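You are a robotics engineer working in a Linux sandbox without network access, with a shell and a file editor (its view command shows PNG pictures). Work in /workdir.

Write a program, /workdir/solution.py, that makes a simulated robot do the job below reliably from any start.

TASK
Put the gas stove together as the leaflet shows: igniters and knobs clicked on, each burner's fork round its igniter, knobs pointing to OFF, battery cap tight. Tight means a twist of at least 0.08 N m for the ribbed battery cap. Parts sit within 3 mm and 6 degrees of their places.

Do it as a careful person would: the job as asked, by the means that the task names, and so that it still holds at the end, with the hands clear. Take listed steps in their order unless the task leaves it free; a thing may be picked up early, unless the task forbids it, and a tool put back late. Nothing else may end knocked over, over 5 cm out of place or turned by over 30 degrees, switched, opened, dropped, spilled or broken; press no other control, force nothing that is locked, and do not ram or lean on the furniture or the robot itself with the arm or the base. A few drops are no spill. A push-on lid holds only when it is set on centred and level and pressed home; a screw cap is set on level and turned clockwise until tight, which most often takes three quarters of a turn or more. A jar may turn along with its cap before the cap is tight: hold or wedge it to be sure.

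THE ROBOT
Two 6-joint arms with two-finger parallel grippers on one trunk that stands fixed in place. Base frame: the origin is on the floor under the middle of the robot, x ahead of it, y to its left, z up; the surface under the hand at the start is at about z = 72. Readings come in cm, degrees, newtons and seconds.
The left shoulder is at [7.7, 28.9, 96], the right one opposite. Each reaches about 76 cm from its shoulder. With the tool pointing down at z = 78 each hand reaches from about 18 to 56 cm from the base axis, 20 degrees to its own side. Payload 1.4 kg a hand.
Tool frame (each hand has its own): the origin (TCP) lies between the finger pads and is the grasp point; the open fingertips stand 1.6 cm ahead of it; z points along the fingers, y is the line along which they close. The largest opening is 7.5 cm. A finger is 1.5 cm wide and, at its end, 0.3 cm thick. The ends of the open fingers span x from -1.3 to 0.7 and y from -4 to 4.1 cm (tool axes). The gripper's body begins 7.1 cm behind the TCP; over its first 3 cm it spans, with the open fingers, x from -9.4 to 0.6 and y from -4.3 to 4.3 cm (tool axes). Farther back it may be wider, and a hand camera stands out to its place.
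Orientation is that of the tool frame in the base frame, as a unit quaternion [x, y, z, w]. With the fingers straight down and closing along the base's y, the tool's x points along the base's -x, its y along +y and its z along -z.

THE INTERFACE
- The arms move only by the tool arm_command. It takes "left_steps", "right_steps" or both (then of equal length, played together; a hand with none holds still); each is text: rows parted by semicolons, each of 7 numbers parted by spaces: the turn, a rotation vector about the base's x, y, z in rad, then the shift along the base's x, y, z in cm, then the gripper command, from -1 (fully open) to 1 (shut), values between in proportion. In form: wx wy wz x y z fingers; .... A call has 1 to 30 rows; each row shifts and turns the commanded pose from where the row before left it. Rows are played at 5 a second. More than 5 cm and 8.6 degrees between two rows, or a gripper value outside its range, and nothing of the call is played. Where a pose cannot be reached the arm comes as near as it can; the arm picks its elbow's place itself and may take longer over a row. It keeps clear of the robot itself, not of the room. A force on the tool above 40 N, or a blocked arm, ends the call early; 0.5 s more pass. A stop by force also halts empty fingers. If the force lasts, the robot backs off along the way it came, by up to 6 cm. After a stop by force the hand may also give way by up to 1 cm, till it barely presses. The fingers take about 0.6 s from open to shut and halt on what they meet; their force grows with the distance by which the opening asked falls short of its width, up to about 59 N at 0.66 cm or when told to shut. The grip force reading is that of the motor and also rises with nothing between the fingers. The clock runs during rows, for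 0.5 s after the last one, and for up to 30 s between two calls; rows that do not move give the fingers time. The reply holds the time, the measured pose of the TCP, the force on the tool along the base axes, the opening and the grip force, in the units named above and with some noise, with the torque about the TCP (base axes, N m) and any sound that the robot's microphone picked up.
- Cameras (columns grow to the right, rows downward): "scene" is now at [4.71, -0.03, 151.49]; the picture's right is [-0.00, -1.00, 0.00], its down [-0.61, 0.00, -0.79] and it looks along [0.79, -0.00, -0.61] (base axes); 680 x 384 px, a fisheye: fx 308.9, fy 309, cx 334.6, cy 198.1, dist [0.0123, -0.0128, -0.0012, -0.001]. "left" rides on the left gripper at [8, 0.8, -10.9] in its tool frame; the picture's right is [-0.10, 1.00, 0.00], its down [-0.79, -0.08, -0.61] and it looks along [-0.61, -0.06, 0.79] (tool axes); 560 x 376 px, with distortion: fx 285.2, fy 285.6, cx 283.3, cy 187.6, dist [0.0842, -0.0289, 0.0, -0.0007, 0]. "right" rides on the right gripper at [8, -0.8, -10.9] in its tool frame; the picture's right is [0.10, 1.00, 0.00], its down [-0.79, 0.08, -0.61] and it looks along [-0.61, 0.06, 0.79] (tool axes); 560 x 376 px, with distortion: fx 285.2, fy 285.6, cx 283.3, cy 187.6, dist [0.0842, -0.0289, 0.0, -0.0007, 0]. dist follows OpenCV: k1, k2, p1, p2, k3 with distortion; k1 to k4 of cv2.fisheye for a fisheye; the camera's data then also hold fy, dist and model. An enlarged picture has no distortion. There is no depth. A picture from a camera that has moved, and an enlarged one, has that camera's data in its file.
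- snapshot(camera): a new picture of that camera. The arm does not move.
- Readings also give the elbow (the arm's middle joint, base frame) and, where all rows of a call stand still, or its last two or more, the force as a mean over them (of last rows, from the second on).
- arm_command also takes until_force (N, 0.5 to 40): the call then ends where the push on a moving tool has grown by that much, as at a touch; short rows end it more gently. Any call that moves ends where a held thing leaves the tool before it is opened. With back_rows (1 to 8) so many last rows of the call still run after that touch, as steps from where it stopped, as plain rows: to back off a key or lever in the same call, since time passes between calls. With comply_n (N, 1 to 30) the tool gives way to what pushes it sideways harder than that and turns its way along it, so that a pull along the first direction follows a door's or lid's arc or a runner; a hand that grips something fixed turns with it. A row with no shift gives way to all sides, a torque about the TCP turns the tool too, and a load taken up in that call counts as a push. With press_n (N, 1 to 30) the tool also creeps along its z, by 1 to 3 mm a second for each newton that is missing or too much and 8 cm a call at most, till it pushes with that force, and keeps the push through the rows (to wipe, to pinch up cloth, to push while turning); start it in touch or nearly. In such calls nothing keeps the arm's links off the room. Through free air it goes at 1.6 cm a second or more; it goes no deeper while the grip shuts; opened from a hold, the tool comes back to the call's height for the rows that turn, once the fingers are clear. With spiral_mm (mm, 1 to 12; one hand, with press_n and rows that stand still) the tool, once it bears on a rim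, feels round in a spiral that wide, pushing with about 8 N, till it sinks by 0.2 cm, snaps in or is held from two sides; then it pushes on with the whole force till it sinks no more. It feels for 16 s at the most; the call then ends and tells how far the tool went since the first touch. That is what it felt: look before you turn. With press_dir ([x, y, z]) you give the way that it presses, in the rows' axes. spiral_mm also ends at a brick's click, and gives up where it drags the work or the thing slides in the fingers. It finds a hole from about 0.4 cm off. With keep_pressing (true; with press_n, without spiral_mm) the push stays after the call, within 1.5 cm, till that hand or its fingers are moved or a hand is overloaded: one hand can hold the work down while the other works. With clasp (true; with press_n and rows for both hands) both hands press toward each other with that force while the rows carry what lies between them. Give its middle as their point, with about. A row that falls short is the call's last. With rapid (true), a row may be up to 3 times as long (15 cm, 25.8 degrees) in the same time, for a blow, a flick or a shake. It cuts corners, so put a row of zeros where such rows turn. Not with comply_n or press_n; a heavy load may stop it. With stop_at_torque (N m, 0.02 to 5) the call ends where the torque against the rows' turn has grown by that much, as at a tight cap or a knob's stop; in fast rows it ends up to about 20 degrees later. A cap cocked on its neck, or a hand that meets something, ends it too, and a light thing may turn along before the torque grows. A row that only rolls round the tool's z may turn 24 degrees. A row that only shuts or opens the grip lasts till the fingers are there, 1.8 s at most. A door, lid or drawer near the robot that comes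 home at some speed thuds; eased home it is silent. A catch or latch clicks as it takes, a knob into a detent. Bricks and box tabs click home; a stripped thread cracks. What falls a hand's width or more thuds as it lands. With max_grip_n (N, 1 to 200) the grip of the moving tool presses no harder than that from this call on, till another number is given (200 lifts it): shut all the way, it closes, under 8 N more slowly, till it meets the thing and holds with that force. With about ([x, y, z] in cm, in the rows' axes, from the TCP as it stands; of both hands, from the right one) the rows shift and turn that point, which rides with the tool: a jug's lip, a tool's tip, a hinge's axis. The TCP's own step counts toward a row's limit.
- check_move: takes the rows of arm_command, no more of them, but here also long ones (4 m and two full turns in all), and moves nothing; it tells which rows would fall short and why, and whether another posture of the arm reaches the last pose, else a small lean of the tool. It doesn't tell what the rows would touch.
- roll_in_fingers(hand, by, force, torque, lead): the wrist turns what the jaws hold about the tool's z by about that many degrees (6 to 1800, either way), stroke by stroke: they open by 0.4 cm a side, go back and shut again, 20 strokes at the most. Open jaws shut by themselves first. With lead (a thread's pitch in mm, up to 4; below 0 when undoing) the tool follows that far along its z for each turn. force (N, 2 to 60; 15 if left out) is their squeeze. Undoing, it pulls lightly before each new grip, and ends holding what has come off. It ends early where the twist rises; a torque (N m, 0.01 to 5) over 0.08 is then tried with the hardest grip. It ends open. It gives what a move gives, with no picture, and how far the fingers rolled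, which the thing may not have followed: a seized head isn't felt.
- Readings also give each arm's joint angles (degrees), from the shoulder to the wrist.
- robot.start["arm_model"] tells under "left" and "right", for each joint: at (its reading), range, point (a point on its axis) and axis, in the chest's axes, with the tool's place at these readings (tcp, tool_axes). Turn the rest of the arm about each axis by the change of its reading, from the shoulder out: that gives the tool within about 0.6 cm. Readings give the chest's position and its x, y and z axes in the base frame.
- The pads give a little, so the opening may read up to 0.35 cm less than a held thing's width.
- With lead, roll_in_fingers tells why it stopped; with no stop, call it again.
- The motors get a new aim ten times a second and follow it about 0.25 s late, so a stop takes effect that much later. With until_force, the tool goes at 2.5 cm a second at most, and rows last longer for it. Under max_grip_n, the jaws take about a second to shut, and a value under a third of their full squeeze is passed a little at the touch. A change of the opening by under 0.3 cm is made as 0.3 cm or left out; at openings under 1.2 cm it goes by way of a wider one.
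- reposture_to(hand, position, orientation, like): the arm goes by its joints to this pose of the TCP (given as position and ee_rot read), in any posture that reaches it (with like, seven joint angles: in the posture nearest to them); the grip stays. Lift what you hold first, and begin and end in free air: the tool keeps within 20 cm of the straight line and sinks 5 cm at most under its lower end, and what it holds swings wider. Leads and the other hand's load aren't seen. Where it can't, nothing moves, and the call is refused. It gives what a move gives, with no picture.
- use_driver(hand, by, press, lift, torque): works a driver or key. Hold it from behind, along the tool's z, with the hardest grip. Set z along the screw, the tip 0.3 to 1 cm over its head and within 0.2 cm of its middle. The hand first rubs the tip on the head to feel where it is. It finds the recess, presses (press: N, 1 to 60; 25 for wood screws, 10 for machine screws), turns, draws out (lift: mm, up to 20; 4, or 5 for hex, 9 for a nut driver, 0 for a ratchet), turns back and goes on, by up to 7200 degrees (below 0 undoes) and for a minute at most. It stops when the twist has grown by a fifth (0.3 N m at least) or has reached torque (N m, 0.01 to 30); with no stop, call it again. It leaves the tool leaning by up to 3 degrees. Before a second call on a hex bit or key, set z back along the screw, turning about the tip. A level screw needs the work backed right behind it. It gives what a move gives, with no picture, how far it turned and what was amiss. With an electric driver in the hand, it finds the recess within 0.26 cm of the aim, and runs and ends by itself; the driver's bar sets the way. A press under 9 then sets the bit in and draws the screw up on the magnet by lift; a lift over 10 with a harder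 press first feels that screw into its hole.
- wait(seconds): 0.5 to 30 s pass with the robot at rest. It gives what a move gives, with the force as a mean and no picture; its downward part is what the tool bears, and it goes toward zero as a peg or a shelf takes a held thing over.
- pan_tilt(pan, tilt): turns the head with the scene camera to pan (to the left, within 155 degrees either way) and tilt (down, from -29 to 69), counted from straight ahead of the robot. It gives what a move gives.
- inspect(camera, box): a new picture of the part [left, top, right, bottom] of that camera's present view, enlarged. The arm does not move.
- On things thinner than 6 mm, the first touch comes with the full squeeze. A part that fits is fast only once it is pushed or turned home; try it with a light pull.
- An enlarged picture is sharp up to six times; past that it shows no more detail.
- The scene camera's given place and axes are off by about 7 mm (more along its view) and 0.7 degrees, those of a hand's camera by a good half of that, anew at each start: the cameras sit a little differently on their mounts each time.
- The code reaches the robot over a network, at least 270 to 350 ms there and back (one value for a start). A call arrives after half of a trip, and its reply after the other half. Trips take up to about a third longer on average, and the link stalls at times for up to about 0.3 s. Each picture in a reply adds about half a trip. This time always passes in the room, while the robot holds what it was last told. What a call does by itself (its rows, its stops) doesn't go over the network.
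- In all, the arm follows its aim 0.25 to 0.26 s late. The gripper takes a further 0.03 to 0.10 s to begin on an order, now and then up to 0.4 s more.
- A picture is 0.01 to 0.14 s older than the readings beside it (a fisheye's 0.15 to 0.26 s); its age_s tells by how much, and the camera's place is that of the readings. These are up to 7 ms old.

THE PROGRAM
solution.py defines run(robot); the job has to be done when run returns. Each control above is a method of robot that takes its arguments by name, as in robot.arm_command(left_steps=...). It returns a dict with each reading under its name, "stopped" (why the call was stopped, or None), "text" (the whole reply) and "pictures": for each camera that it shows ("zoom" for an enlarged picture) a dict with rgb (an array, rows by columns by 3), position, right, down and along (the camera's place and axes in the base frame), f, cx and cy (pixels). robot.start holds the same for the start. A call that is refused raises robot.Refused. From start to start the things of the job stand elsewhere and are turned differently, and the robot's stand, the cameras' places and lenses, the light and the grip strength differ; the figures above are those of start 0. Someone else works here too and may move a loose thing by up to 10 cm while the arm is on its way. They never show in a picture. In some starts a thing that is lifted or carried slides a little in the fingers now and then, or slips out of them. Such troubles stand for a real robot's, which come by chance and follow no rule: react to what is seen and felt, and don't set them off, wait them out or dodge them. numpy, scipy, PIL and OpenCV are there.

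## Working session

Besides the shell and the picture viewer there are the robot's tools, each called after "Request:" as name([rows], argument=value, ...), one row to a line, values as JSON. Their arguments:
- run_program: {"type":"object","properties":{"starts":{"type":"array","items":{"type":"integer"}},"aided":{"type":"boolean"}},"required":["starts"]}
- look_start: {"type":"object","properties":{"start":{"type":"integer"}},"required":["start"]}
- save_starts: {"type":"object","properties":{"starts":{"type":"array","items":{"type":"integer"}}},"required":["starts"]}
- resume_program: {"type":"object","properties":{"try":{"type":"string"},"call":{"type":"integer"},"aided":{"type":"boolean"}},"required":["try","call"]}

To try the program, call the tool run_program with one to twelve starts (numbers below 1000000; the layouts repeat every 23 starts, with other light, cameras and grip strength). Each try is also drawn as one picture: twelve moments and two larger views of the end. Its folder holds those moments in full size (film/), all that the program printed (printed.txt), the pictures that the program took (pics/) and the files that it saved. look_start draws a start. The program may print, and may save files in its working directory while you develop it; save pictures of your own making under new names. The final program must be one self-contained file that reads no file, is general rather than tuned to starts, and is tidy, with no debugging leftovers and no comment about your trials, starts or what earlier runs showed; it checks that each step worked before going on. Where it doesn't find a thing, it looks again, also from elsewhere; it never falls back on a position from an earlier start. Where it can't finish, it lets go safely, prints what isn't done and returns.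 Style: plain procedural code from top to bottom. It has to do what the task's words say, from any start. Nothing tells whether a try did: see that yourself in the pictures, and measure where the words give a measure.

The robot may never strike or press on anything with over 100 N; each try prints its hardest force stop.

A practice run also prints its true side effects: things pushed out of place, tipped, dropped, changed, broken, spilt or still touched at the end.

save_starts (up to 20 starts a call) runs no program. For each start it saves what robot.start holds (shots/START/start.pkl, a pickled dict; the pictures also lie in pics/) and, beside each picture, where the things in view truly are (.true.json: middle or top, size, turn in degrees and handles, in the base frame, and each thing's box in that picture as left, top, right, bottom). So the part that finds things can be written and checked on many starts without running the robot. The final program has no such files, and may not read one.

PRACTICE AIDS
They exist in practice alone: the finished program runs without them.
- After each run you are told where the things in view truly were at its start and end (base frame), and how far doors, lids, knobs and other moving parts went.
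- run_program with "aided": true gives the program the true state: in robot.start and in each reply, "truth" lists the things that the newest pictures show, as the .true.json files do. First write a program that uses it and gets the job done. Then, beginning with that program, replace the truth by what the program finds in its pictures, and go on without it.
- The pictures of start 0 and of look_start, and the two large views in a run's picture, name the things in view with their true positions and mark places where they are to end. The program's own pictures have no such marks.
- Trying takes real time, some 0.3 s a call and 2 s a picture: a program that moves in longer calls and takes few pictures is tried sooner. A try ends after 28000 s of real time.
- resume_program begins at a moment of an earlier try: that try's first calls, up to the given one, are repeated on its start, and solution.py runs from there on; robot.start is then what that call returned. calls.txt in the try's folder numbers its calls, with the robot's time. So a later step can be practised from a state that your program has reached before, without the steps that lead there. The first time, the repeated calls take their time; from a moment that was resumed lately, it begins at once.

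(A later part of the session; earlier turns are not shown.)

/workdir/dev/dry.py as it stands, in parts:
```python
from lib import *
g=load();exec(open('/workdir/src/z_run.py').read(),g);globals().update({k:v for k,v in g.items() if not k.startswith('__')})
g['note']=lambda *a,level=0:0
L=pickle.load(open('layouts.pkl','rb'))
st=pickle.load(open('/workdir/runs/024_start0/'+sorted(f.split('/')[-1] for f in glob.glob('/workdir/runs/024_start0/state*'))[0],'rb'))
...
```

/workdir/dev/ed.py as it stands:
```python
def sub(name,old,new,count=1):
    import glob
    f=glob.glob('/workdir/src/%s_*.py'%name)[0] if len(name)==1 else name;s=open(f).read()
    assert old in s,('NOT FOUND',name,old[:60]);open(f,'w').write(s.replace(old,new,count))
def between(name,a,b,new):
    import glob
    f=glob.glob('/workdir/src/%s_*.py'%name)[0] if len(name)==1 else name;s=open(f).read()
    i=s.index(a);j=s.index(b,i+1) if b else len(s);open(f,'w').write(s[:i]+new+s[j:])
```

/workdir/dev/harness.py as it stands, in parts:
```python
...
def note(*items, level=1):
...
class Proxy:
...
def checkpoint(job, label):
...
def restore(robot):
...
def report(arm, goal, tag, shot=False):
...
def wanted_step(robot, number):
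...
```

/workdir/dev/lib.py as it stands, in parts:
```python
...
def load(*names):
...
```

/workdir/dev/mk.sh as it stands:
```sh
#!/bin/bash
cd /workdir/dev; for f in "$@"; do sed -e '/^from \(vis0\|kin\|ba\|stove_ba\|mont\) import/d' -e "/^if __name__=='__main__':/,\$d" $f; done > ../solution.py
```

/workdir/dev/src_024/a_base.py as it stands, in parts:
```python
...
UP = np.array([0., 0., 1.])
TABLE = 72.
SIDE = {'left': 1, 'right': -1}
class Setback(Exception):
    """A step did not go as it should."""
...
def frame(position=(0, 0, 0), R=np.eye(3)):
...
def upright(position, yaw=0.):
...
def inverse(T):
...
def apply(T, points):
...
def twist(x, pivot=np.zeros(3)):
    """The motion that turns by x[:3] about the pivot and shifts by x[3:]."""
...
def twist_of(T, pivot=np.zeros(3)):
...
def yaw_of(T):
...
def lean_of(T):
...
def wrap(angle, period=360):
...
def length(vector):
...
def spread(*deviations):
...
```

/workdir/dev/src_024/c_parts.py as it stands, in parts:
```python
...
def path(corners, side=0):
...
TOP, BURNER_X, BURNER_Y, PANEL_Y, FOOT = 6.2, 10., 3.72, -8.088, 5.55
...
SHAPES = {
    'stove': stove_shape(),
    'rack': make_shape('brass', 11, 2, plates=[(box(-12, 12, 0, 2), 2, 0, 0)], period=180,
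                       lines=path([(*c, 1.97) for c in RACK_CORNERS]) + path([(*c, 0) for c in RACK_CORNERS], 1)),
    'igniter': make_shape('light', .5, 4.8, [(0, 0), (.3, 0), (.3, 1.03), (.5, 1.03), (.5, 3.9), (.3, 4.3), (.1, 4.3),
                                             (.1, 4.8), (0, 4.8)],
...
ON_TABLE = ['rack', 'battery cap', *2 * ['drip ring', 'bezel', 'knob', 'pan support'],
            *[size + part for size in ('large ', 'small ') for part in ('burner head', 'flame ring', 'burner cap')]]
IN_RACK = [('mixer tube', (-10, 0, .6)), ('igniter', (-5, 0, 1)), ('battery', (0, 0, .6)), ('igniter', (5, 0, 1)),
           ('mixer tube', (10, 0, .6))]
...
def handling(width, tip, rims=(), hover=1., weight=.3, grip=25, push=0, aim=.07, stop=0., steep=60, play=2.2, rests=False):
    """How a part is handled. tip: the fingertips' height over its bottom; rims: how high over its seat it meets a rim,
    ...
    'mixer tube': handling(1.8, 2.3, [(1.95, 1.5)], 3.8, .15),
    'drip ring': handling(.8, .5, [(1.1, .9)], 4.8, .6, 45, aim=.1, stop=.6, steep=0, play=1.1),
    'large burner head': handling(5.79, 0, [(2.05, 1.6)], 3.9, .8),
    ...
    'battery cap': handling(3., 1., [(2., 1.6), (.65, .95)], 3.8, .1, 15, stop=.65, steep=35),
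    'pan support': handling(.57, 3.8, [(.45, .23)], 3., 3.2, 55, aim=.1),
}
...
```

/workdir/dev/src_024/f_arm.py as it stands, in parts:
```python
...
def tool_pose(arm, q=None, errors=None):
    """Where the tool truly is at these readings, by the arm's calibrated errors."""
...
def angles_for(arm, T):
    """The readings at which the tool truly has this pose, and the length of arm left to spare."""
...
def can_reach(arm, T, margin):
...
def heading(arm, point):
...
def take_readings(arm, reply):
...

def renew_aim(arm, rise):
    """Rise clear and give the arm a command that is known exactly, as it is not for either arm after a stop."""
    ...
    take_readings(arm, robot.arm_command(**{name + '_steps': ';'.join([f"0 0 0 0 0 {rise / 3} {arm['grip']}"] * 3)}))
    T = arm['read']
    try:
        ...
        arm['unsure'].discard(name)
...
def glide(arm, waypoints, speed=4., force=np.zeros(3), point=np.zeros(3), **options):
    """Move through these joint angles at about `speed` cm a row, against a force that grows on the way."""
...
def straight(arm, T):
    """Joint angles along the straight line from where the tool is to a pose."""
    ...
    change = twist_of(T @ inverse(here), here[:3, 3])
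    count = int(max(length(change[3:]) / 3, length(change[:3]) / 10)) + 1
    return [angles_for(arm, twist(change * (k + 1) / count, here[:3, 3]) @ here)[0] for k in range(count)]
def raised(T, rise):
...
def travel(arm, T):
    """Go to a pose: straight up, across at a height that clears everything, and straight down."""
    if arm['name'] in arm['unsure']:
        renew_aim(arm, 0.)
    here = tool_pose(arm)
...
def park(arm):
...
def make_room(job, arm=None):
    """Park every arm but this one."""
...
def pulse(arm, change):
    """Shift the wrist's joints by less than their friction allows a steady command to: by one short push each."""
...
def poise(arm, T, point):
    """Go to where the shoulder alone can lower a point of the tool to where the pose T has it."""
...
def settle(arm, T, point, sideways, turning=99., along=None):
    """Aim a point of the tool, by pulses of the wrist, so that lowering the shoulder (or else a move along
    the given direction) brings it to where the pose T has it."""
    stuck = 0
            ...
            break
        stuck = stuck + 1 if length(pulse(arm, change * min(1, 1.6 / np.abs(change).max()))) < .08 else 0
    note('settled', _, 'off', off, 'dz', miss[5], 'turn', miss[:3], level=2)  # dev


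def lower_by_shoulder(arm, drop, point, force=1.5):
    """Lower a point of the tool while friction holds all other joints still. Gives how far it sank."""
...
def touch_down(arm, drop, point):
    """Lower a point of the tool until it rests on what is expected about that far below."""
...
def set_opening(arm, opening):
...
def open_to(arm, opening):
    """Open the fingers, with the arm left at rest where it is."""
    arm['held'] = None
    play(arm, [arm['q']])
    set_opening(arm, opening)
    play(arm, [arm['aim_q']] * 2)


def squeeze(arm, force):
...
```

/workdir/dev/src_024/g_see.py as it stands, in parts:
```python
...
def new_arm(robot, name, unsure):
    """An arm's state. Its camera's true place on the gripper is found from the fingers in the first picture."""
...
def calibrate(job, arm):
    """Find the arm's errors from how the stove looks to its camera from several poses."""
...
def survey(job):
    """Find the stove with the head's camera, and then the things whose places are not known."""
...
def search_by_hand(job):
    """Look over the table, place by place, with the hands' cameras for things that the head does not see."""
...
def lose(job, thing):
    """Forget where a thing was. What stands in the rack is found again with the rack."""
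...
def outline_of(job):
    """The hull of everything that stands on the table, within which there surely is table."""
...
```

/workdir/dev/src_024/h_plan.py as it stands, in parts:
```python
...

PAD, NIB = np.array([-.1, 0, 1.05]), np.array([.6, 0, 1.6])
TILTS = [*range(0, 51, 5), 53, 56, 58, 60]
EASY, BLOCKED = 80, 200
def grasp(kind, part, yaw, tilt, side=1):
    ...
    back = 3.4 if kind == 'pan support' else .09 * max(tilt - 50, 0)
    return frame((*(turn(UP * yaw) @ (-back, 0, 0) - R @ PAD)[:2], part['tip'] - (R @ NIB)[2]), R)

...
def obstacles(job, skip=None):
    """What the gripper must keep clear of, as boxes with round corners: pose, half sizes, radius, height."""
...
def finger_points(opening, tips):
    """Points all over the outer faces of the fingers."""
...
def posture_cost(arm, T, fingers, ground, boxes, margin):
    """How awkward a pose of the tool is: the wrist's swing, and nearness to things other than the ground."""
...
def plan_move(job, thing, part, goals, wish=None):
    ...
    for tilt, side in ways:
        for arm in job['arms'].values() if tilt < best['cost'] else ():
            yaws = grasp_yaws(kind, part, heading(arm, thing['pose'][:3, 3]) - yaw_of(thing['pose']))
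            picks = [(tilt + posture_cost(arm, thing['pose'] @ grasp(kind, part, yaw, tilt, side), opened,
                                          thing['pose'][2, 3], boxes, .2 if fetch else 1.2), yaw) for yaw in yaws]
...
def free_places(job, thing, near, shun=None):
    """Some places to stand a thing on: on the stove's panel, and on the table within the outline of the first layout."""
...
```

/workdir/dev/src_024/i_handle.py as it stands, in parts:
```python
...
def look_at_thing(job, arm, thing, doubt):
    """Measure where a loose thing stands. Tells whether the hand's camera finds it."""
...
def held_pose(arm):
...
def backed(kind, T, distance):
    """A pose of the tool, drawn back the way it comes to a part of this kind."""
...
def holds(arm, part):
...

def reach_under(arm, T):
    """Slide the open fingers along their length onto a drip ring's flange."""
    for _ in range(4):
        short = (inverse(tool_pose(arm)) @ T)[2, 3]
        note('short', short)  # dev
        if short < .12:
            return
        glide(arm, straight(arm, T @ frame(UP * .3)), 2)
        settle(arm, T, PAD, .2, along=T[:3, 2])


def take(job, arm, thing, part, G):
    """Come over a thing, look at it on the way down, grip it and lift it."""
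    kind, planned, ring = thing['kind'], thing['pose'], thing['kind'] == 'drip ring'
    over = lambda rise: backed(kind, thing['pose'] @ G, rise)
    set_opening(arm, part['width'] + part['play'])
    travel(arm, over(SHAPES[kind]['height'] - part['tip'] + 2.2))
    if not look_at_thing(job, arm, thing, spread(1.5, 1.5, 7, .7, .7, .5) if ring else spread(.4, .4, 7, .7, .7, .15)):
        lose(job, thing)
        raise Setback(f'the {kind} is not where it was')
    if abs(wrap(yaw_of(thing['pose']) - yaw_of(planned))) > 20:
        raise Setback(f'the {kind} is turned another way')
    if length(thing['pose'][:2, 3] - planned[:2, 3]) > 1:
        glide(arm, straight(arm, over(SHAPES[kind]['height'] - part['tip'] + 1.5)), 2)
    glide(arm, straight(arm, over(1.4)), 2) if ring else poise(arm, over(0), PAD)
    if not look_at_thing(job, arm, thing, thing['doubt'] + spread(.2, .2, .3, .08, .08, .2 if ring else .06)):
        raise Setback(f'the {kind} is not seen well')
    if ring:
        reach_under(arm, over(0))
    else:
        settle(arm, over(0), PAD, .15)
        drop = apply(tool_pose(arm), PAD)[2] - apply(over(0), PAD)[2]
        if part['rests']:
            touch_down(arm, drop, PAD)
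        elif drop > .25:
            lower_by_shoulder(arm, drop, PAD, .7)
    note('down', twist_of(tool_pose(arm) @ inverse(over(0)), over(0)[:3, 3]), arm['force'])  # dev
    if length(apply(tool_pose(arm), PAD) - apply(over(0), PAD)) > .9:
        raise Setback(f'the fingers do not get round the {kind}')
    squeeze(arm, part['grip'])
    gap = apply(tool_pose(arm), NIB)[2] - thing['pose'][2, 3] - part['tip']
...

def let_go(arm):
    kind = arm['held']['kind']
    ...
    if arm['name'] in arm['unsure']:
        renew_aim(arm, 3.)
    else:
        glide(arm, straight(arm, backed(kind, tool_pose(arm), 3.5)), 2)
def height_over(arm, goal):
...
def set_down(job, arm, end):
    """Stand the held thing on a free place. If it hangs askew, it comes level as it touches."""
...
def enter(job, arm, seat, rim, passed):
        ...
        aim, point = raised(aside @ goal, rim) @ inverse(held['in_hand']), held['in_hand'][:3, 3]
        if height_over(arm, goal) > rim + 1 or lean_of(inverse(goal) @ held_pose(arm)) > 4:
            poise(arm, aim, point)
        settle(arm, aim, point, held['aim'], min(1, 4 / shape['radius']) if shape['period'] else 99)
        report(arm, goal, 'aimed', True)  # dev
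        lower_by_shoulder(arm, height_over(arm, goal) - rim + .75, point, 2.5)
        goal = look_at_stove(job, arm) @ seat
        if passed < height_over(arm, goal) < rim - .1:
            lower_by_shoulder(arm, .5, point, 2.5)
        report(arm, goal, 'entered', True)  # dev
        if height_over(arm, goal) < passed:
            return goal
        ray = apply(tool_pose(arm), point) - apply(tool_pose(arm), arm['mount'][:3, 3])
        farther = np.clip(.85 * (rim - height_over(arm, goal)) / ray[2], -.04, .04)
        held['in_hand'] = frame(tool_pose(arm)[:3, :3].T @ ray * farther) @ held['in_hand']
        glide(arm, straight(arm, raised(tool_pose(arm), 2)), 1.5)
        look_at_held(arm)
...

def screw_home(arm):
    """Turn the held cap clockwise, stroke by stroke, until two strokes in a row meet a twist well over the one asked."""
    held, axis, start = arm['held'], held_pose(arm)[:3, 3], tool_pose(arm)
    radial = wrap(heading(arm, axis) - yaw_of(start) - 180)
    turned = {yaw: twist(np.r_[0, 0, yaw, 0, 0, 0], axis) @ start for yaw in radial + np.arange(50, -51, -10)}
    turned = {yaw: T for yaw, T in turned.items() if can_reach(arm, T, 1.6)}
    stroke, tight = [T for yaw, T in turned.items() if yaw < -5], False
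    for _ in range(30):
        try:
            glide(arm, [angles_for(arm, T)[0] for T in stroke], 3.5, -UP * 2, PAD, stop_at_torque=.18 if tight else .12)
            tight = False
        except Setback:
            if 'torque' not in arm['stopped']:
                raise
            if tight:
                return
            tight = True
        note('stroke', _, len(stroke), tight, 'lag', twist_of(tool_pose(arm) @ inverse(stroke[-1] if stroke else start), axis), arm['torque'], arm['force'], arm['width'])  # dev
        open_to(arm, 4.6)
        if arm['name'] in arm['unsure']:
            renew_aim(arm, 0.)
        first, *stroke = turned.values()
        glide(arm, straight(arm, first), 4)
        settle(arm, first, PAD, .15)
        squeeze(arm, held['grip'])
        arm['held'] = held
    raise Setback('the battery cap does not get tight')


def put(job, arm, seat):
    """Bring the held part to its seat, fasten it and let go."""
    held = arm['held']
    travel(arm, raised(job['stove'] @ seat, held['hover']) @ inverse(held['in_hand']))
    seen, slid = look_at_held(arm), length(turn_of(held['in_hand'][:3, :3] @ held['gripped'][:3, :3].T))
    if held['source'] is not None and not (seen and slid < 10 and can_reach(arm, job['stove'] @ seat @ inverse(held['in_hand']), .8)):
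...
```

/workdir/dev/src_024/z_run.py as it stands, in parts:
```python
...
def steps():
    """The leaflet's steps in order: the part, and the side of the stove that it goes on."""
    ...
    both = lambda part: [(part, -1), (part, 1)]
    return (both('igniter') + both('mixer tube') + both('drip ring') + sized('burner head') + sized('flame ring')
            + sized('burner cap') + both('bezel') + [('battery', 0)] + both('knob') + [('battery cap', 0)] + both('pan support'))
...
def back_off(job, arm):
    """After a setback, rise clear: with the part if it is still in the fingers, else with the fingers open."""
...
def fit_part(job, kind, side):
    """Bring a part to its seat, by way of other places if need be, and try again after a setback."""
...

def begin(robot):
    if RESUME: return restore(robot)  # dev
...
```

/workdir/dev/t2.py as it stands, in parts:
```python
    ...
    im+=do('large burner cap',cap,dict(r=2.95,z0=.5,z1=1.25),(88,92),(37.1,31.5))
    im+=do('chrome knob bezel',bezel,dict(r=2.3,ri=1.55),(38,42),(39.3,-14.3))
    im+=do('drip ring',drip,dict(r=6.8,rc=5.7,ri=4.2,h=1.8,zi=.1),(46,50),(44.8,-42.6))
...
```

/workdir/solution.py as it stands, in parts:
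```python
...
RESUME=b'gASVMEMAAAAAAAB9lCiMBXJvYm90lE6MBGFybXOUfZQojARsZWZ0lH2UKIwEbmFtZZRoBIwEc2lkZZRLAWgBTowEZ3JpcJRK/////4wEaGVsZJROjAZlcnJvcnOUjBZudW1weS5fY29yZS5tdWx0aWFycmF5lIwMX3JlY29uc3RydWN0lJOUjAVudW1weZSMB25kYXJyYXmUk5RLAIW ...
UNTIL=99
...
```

```bash
cd /workdir; cat > /tmp/e.py <<'EOF'
import sys;sys.path.insert(0,'/workdir/dev')
from ed import *
sub('c',"handling(.8, .5, [(1.1, .9)], 4.8, .6, 45,","handling(.8, .5, [(1.1, .9)], 4.8, 1.8, 200,")
sub('c',"3., 3.2, 55, aim=.1)","3., 4.4, 200, aim=.1)")
between('f','def renew_aim','    T = arm[\'read\']','''def renew_aim(arm, shift=np.zeros(3)):
    """Shift clear and give the arm a command that is known exactly, as it is not for either arm after a stop."""
    robot, name = arm['robot'], arm['name']
    row = ' '.join(f'{value:.4f}' for value in (0, 0, 0, *shift / 3, arm['grip']))
    take_readings(arm, robot.arm_command(**{name + '_steps': ';'.join([row] * 3)}))
''')
sub('f',"renew_aim(arm, 0.)","renew_aim(arm)",9)
sub('f',"""        stuck = stuck + 1 if length(pulse(arm, change * min(1, 1.6 / np.abs(change).max()))) < .08 else 0
    note('settled', _, 'off', off, 'dz', miss[5], 'turn', miss[:3], level=2)  # dev
""","""        stuck = stuck + 1 if length(pulse(arm, change * min(1, 1.6 / np.abs(change).max()))) < .08 else 0
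    note('settled', _, 'off', off, 'dz', miss[5], 'turn', miss[:3], level=2)  # dev
    return off
""")
sub('f','''the given direction) brings it to where the pose T has it."""''','''the given direction) brings it to where the pose T has it. Gives the miss that is left."""''')
between('i','def reach_under','def let_go','''def reach_under(arm, T):
    """Slide the open fingers along their length onto a drip ring's flange."""
    for _ in range(4):
        short = (inverse(tool_pose(arm)) @ T)[2, 3]
        note('short', short)  # dev
        if short < .15:
            return
        glide(arm, straight(arm, T @ frame(UP * (.15 if short > 1 else .3))), 2)
        settle(arm, T, PAD, .2, along=T[:3, 2])


def come_over(job, arm, thing, part, G):
    """Bring the open fingers over a thing, and see that it stands as the grasp was planned for."""
    kind, planned = thing['kind'], thing['pose']
    over = lambda rise: backed(kind, thing['pose'] @ G, SHAPES[kind]['height'] - part['tip'] + rise)
    set_opening(arm, part['width'] + part['play'])
    travel(arm, over(2.2))
    lean, height = (1.5, .5) if kind == 'drip ring' else (.4, .15)
    if not look_at_thing(job, arm, thing, spread(lean, lean, 7 if SHAPES[kind]['period'] else .01, .7, .7, height)):
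        lose(job, thing)
        raise Setback(f'the {kind} is not where it was')
    moved = length(thing['pose'][:2, 3] - planned[:2, 3])
    if moved > 2 or abs(wrap(yaw_of(thing['pose']) - yaw_of(planned))) > 20 or not can_reach(arm, thing['pose'] @ G, 0):
        raise Setback(f'the {kind} stands otherwise than it seemed')
    if moved > 1:
        glide(arm, straight(arm, over(1.5)), 2)


def close_on(job, arm, thing, part, G):
    """Look at a thing from close by, bring the fingers round it and shut them."""
    kind, ring = thing['kind'], thing['kind'] == 'drip ring'
    glide(arm, straight(arm, backed(kind, thing['pose'] @ G, 1.4)), 2) if ring else poise(arm, thing['pose'] @ G, PAD)
    if not any(look_at_thing(job, arm, thing, thing['doubt'] + spread(.2, .2, .01, shift, shift, height))
               for shift, height in ((.08, .2 if ring else .06), (.7, .3))):
        raise Setback(f'the {kind} is not seen well')
    T = thing['pose'] @ G
    if ring:
        reach_under(arm, T)
    else:
        settle(arm, T, PAD, .15)
        drop = apply(tool_pose(arm), PAD)[2] - apply(T, PAD)[2]
        if part['rests']:
            touch_down(arm, drop, PAD)
        elif drop > .25:
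            lower_by_shoulder(arm, drop, PAD, .7)
    note('down', twist_of(tool_pose(arm) @ inverse(T), T[:3, 3]), arm['force'])  # dev
    if length(apply(tool_pose(arm), PAD) - apply(T, PAD)) > .9:
        raise Setback(f'the fingers do not get round the {kind}')
    squeeze(arm, part['grip'])


def take(job, arm, thing, part, G):
    """Grip a thing and lift it. A drip ring that feels thick is held by a corner only, and is taken farther round."""
    kind = thing['kind']
    come_over(job, arm, thing, part, G)
    close_on(job, arm, thing, part, G)
    if kind == 'drip ring' and arm['width'] > .715:
        note('thick', arm['width'])  # dev
        open_to(arm, part['width'] + part['play'])
        glide(arm, straight(arm, backed(kind, tool_pose(arm), 2)), 2)
        fingers, boxes = finger_points(part['width'] + part['play'], True), obstacles(job, thing)
        thing['pose'] = min((thing['pose'] @ upright((0, 0, 0), yaw) for yaw in (11, -11)),
                            key=lambda T: posture_cost(arm, T @ G, fingers, T[2, 3], boxes, .5))
        close_on(job, arm, thing, part, G)
    gap = apply(tool_pose(arm), NIB)[2] - thing['pose'][2, 3] - part['tip']
    in_hand = inverse(tool_pose(arm)) @ raised(thing['pose'], gap * part['rests'])
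    note('gripped', arm['width'], twist_of(in_hand @ G, PAD), 'gap', gap)  # dev
    in_hand[1, 3] -= apply(in_hand, apply(G, PAD))[1]
    if not holds(arm, part):
        raise Setback(f'the {kind} is not in the fingers')
    arm['held'] = dict(part, kind=kind, in_hand=in_hand, gripped=in_hand, depth=G[2, 3],
                       source=None if 'slot' in thing else thing['pose'])
    job['things'] = [other for other in job['things'] if other is not thing]
    job['slots'] = [slot for slot in job['slots'] if slot != thing.get('slot')]
    glide(arm, straight(arm, raised(tool_pose(arm), 3)), 1.5)


''')
sub('i',"""        renew_aim(arm, 3.)
""","""        renew_aim(arm, (backed(kind, arm['read'], 3) - arm['read'])[:3, 3])
""")
sub('i',"""        if height_over(arm, goal) > rim + 1 or lean_of(inverse(goal) @ held_pose(arm)) > 4:
            poise(arm, aim, point)
        settle(arm, aim, point, held['aim'], min(1, 4 / shape['radius']) if shape['period'] else 99)
        report(arm, goal, 'aimed', True)  # dev
""","""        if height_over(arm, goal) > rim + 1 or lean_of(inverse(goal) @ held_pose(arm)) > 4:
            poise(arm, aim, point)
        if settle(arm, aim, point, held['aim'], min(1, 4 / shape['radius']) if shape['period'] else 99) > .5:
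            note('far off')  # dev
            glide(arm, straight(arm, raised(tool_pose(arm), 1.5)), 1.5)
            continue
        report(arm, goal, 'aimed', True)  # dev
""")
sub('i',"""        if height_over(arm, goal) < passed:
            return goal
        ray = apply(tool_pose(arm), point) - apply(tool_pose(arm), arm['mount'][:3, 3])
        farther = np.clip(.85 * (rim - height_over(arm, goal)) / ray[2], -.04, .04)
        held['in_hand'] = frame(tool_pose(arm)[:3, :3].T @ ray * farther) @ held['in_hand']
""","""        if height_over(arm, goal) >= passed:
            ray = apply(tool_pose(arm), point) - apply(tool_pose(arm), arm['mount'][:3, 3])
            farther = np.clip(.85 * (rim - height_over(arm, goal)) / ray[2], -.04, .04)
            held['in_hand'] = frame(tool_pose(arm)[:3, :3].T @ ray * farther) @ held['in_hand']
        elif length((held_pose(arm) - goal)[:2, 3]) < .7:
            return goal
""")
between('i','def screw_home','def put','''def screw_home(arm):
    """Turn the held cap clockwise, stroke by stroke, until two strokes in a row meet a twist well over the one asked."""
    held, axis, start = arm['held'], held_pose(arm)[:3, 3], tool_pose(arm)
    radial, tight = wrap(heading(arm, axis) - yaw_of(start) - 180), False
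    turned = {yaw: twist(np.r_[0, 0, yaw, 0, 0, 0], axis) @ start for yaw in radial + np.arange(80, -81, -10)}
    turned = {yaw: T for yaw, T in turned.items() if can_reach(arm, raised(T, -.8), 1.6)}
    stroke = [T for yaw, T in turned.items() if yaw < -5]
    for _ in range(30):
        try:
            glide(arm, [angles_for(arm, T)[0] for T in stroke], 7, -UP * 2, PAD, stop_at_torque=.18 if tight else .12)
            tight = False
        except Setback:
            if tight and 'torque' in arm['stopped']:
                return
            tight = 'torque' in arm['stopped']
        note('stroke', _, len(stroke), tight, 'lag', twist_of(tool_pose(arm) @ inverse(stroke[-1] if stroke else start), axis), arm['torque'], arm['force'], arm['width'])  # dev
        open_to(arm, 5)
        if arm['name'] in arm['unsure']:
            renew_aim(arm)
        first, *stroke = [raised(T, -.8) for T in turned.values()]
        glide(arm, straight(arm, first), 7)
        settle(arm, first, PAD, .15)
        drop = apply(tool_pose(arm), PAD)[2] - apply(first, PAD)[2]
        if drop > .25:
            lower_by_shoulder(arm, drop, PAD, .7)
        note('regrip', twist_of(tool_pose(arm) @ inverse(first), apply(first, PAD)))  # dev
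        squeeze(arm, held['grip'])
        arm['held'] = held
        if not holds(arm, held):
            raise Setback('the battery cap has come off its holder')
    raise Setback('the battery cap does not get tight')


''')
sub('z',"""        arm['held'] = None
    renew_aim(arm, 0.)
    renew_aim(arm, 4.)
""","""        arm['held'] = None
        renew_aim(arm)
        renew_aim(arm, -2.5 * arm['read'][:3, 2])
    renew_aim(arm, UP * 4)
""")
EOF
python /tmp/e.py; grep -n "renew_aim" src/*; grep -h "stroke" runs/024_start0/notes.txt | cut -c1-170; grep -h "STOP" runs/024_start*/notes.txt | cut -c1-260
```

```text
src/f_arm.py:93:def renew_aim(arm, shift=np.zeros(3)):
src/f_arm.py:188:        renew_aim(arm)
src/f_arm.py:201:            renew_aim(arm)
src/i_handle.py:161:        renew_aim(arm, (backed(kind, arm['read'], 3) - arm['read'])[:3, 3])
src/i_handle.py:246:            renew_aim(arm)
src/z_run.py:28:        renew_aim(arm)
src/z_run.py:29:        renew_aim(arm, -2.5 * arm['read'][:3, 2])
src/z_run.py:30:    renew_aim(arm, UP * 4)
1|149 stroke 0 5 False lag [-0.02,0.14,0.36,-0.15,-0.08,0.05] [0.01,0.24,0.09] [-8.1,3.6,0.9] 2.92
1|157 stroke 1 10 False lag [-0.09,0.02,0.22,-0.14,-0.1,0.44] [0.12,0.05,0.1] [-8.6,2.3,1.3] 2.86
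1|163 stroke 2 10 False lag [0.08,-0.12,0.26,-0.18,0.04,0.27] [-0.01,0.13,0.05] [-8.5,3.,2.2] 2.89
1|170 stroke 3 10 False lag [0.22,0.09,0.39,-0.17,0.06,0.36] [0.09,0.05,0.06] [-8.7,3.4,1.5] 2.92
1|177 stroke 4 10 False lag [0.18,-0.23,0.12,-0.15,0.05,0.37] [0.06,-0.1,0.06] [-9.8,2.7,2.1] 2.89
1|184 stroke 5 10 False lag [-0.,-0.05,0.24,-0.16,-0.02,0.41] [0.03,0.04,0.1] [-8.3,2.9,2.2] 2.89
1|190 stroke 6 10 False lag [0.46,0.03,0.42,-0.17,0.08,0.42] [-0.01,-0.08,0.05] [-9.6,3.3,1.7] 2.92
1|198 stroke 7 10 False lag [0.44,0.22,0.54,-0.19,0.09,0.45] [0.02,0.05,0.09] [-9.1,2.4,1.9] 2.89
1|205 stroke 8 10 False lag [0.15,0.09,0.06,-0.13,0.04,0.35] [0.04,-0.07,0.11] [-6.6,1.3,2.] 2.89
1|214 stroke 9 10 False lag [0.04,0.26,0.51,-0.19,0.08,0.54] [-0.03,0.,0.08] [-8.6,3.3,1.7] 2.92
1|221 stroke 10 10 False lag [0.21,0.21,0.2,-0.16,0.02,0.47] [0.06,0.,0.05] [-5.3,0.9,2.8] 2.86
1|229 stroke 11 10 True lag [0.34,-0.38,75.81,0.02,0.33,0.72] [-0.02,-0.06,-0.17] [-3.8,2.2,0.9] 2.89
1|229 STOP stopped in row 6 (left hand): the torque grew by the amount asked; the commanded pose is now the measured one
1|238 STOP stopped in row 3 (left hand): the torque grew by the amount asked; the commanded pose is now the measured one
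1|231 STOP stopped in row 10 (right hand): the held thing left the tool; the commanded pose is now the measured one
1|290 STOP stopped in row 7 (left hand): the torque grew by the amount asked; the commanded pose is now the measured one
1|298 STOP stopped in row 14 (left hand): the held thing left the tool; the commanded pose is now the measured one
1|237 STOP stopped in row 9 (left hand): the torque grew by the amount asked; the commanded pose is now the measured one
1|246 STOP stopped in row 5 (left hand): the torque grew by the amount asked; the commanded pose is now the measured one
```

```bash
cd /workdir; cat > /tmp/e.py <<'EOF'
import sys;sys.path.insert(0,'/workdir/dev')
from ed import *
sub('f',"length(change[:3]) / 10)) + 1","length(change[:3]) / 8)) + 1")
between('i','def screw_home','def put','''def regrip(arm, held, T):
    """Bring the open fingers back round the battery cap and shut them."""
    if arm['name'] in arm['unsure']:
        renew_aim(arm)
    glide(arm, straight(arm, T), 7)
    settle(arm, T, PAD, .15)
    drop = apply(tool_pose(arm), PAD)[2] - apply(T, PAD)[2]
    if drop > .25:
        lower_by_shoulder(arm, drop, PAD, .7)
    note('regrip', twist_of(tool_pose(arm) @ inverse(T), apply(T, PAD)))  # dev
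    squeeze(arm, held['grip'])
    arm['held'] = held


def screw_home(arm):
    """Turn the held cap clockwise, stroke by stroke, until two strokes in a row meet a twist well over the one asked."""
    held, axis, start = arm['held'], held_pose(arm)[:3, 3], tool_pose(arm)
    radial, tight = wrap(heading(arm, axis) - yaw_of(start) - 180), False
    turned = {yaw: twist(np.r_[0, 0, yaw, 0, 0, 0], axis) @ start for yaw in radial + np.arange(80, -81, -8)}
    turned = {yaw: T for yaw, T in turned.items() if can_reach(arm, raised(T, -.8), 1.6)}
    stroke = [T for yaw, T in turned.items() if yaw < -5]
    for _ in range(30):
        try:
            if not arm['held']:
                first, *stroke = [raised(T, -.8) for T in turned.values()]
                regrip(arm, held, first)
                if not holds(arm, held):
                    raise Setback('the battery cap is not in the fingers')
            glide(arm, [angles_for(arm, T)[0] for T in stroke], 7, -UP * 2, PAD, stop_at_torque=.18 if tight else .12)
            tight = False
        except Setback as trouble:
            if not arm['stopped']:
                raise
            if tight and 'torque' in str(trouble):
                return
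            tight = 'torque' in str(trouble)
        note('stroke', _, len(stroke), tight, 'lag', twist_of(tool_pose(arm) @ inverse(stroke[-1] if stroke else start), axis), arm['torque'], arm['force'], arm['width'])  # dev
        open_to(arm, 5)
    raise Setback('the battery cap does not get tight')


''')
between('z','def begin',None,'''def begin(job):
    """Find the stove and the parts, and calibrate both arms."""
    make_room(job)
    survey(job)
    for arm in job['arms'].values():
        make_room(job, arm)
        calibrate(job, arm)
    search_by_hand(job)
    job['outline'] = outline_of(job)


def stand_down(job):
    """Put down whatever is still held, and take the hands clear."""
    for arm in job['arms'].values():
        try:
            if arm['held']:
                places = free_places(job, arm['held'], tool_pose(arm)[:3, 3])
                place = next(T for T in places + [upright((*held_pose(arm)[:2, 3], TABLE + TOP))])
                set_down(job, arm, upright(place[:3, 3], yaw_of(held_pose(arm))))
            park(arm)
        except Setback as trouble:
            print(f'Setback: {trouble}')
            back_off(job, arm)


def run(robot):
    robot = Proxy(robot)  # dev
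    unsure, undone = set(SIDE), steps()
    if RESUME: job = restore(robot)  # dev
    if not RESUME: job = dict(robot=robot, arms={name: new_arm(robot, name, unsure) for name in SIDE}, stove=None, things=[], seated=[], lost=list(ON_TABLE), slots=IN_RACK); begin(job)  # dev
    for number, (kind, side) in enumerate(steps()):
        if number < job.get('step', 0) or not wanted_step(robot, number): continue  # dev
        job['step'] = number; checkpoint(job, f'{number} {kind} {side}')  # dev
        if number >= UNTIL: return  # dev
        if not fit_part(job, kind, side):
            print(f'Not done: {kind}')
            if any(arm['held'] for arm in job['arms'].values()):
                stand_down(job)
    checkpoint(job, 'end')  # dev
    stand_down(job)
''')
EOF
python /tmp/e.py; python dev/build.py ONCE=1 --level 0
```

```text
built 1675 lines
```

View /workdir/runs/011_start10/film.png

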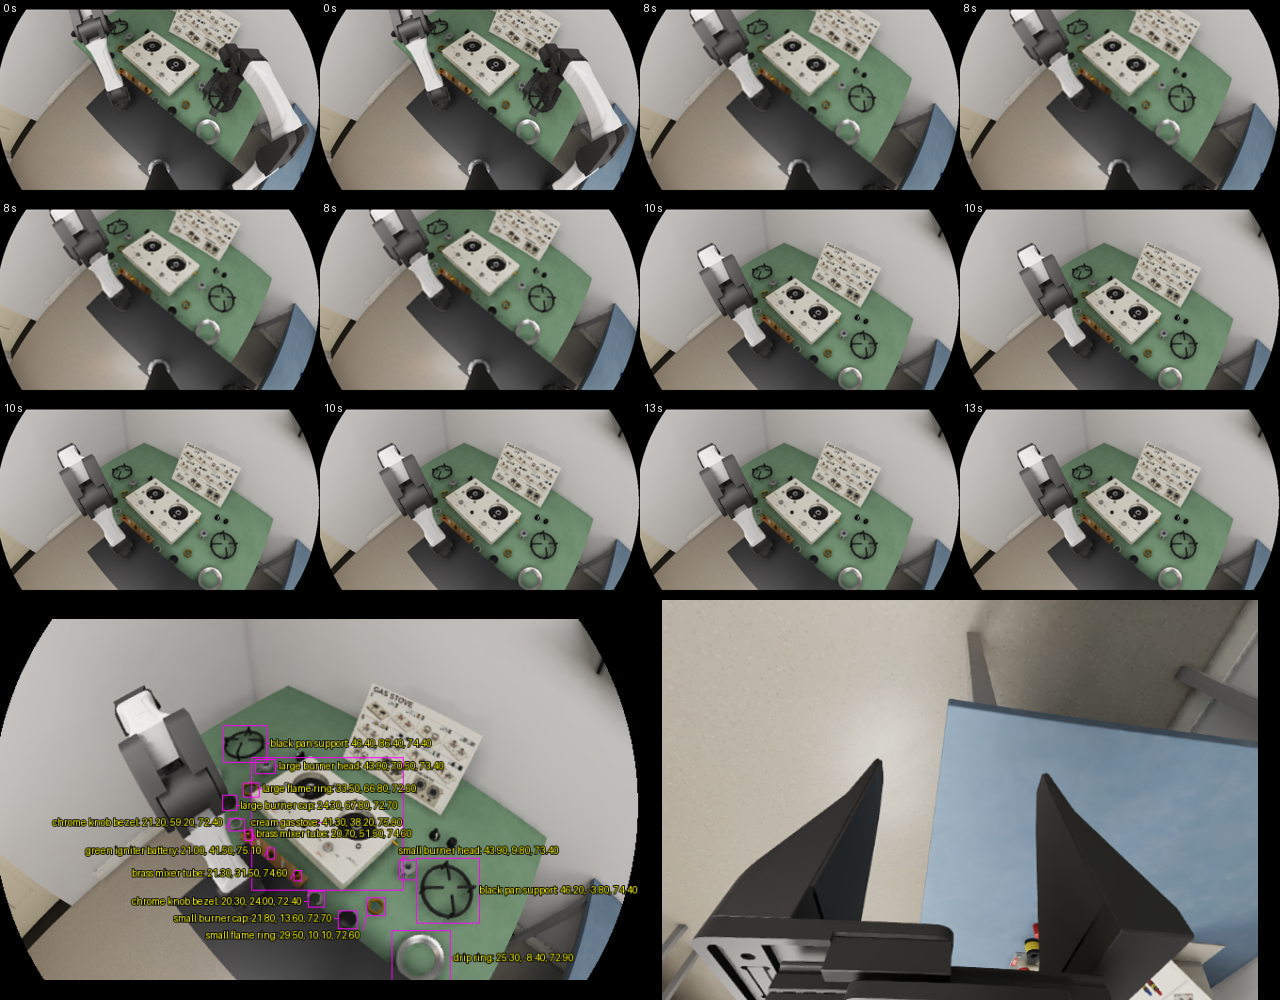

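```bash
cd /workdir; cat > /tmp/e.py <<'EOF'
import sys;sys.path.insert(0,'/workdir/dev')
from ed import *
sub('h',"PAD, NIB = np.array([-.1, 0, 1.05]), np.array([.6, 0, 1.6])\nTILTS = [*range(0, 51, 5), 53, 56, 58, 60]","PAD, NIBS = np.array([-.1, 0, 1.05]), np.array([(.6, 0, 1.6), (-.86, 0, 1.5)])\nTILTS = [*range(0, 51, 5), 53, 56, 58, 60, -8, -16]")
sub('h',"part['tip'] - (R @ NIB)[2]), R)","part['tip'] - (NIBS @ R[2]).min()), R)")
sub('h',"for arm in job['arms'].values() if tilt < best['cost'] else ():","for arm in job['arms'].values() if abs(tilt) < best['cost'] else ():")
sub('h',"picks = [(tilt + posture_cost(","picks = [(abs(tilt) + posture_cost(")
sub('i',"gap = apply(tool_pose(arm), NIB)[2] -","gap = apply(tool_pose(arm), NIBS)[:, 2].min() -")
EOF
python /tmp/e.py; python dev/build.py ONCE=1 --level 0; cd dev; python - <<'EOF'
from lib import *
g=load();exec(open('/workdir/src/z_run.py').read(),g);globals().update({k:v for k,v in g.items() if not k.startswith('__')})
L=pickle.load(open('layouts.pkl','rb'));S,th=L[10]
print([(t['kind'],t['pose'][:2,3].round()) for t in th])
tr={}
for f in glob.glob('/workdir/shots/10/pics/*.true.json'):
    t=json.load(open(f));t=t['things'] if isinstance(t,dict) else t
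    for x in t: tr[(x['name'],tuple(np.round(x['centre'],1).tolist()))]=x
print(list(tr))
have=[t['kind'] for t in th]
rack=upright((21.0,41.5,72),-89);th=[t for t in th if t['kind'] not in('rack',)and 'slot' not in t]+[dict(kind='rack',pose=rack)]+[dict(kind=s[0],pose=rack@frame(s[1]),slot=s) for s in IN_RACK]
for (n,c) in tr:
    k=next((k for k in SHAPES if k in n.replace('knob bezel','bezel') and k not in('stove','mixer tube','igniter','battery')),None)
    if k and all(length(t['pose'][:2,3]-c[:2])>3 for t in th): th.append(dict(kind=k,pose=upright((*c[:2],72),-90)));print('added',k,c)
for k,c in (('drip ring',(26,84)),('knob',(56,7))):
    if sum(t['kind']==k for t in th)<2: th.append(dict(kind=k,pose=upright((*c,72),-90)));print('guessed',k)
L[10]=(S,th);pickle.dump(L,open('layouts.pkl','wb'))
EOF
python dry.py 10
```

```text
built 1675 lines
[('pan support', array([47., 86.])), ('pan support', array([47., -4.])), ('small flame ring', array([30., 10.])), ('small burner head', array([45., 10.])), ('bezel', array([22., 59.])), ('small burner cap', array([23., 13.])), ('large burner head', array([45., 70.])), ('battery cap', array([63.,  3.])), ('knob', array([57., 65.]))]
[('cream gas stove', (41.3, 38.2, 75.9)), ('brass mixer tube', (20.7, 51.5, 74.6)), ('drip ring', (24.4, 82.8, 72.9)), ('large burner head', (43.9, 70.5, 73.4)), ('large flame ring', (33.5, 66.8, 72.6)), ('large burner cap', (24.3, 67.8, 72.7)), ('black pan support', (46.4, 86.4, 74.4)), ('chrome knob bezel', (21.2, 59.2, 72.4)), ('brass mixer tube', (21.3, 31.5, 74.6)), ('drip ring', (25.3, -8.4, 72.9)), ('small burner head', (43.9, 9.8, 73.4)), ('small flame ring', (29.5, 10.1, 72.6)), ('small burner cap', (21.8, 13.6, 72.7)), ('black pan support', (46.2, -3.8, 74.4)), ('chrome knob bezel', (20.3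, 24.0, 72.4)), ('green igniter battery', (21.0, 41.5, 75.1))]
added drip ring (24.4, 82.8, 72.9)
added large flame ring (33.5, 66.8, 72.6)
added large burner cap (24.3, 67.8, 72.7)
added drip ring (25.3, -8.4, 72.9)
added bezel (20.3, 24.0, 72.4)
guessed knob
10 3 stove 42,39 0:l0/1 1:l0/10 2:l0/0 3:l0/13 4:l52/38 5:r52/34 6:l20/26 7:l0/20 8:l0/0 9:l0/0 10:l0/0 11:l0/0 12:l0/0 13:l8/26 14:l0/4 15:l35/69@-16,-10,6>l0/6 16:l20/29 17:l35/47 18:l50/70 19:l10/23
```

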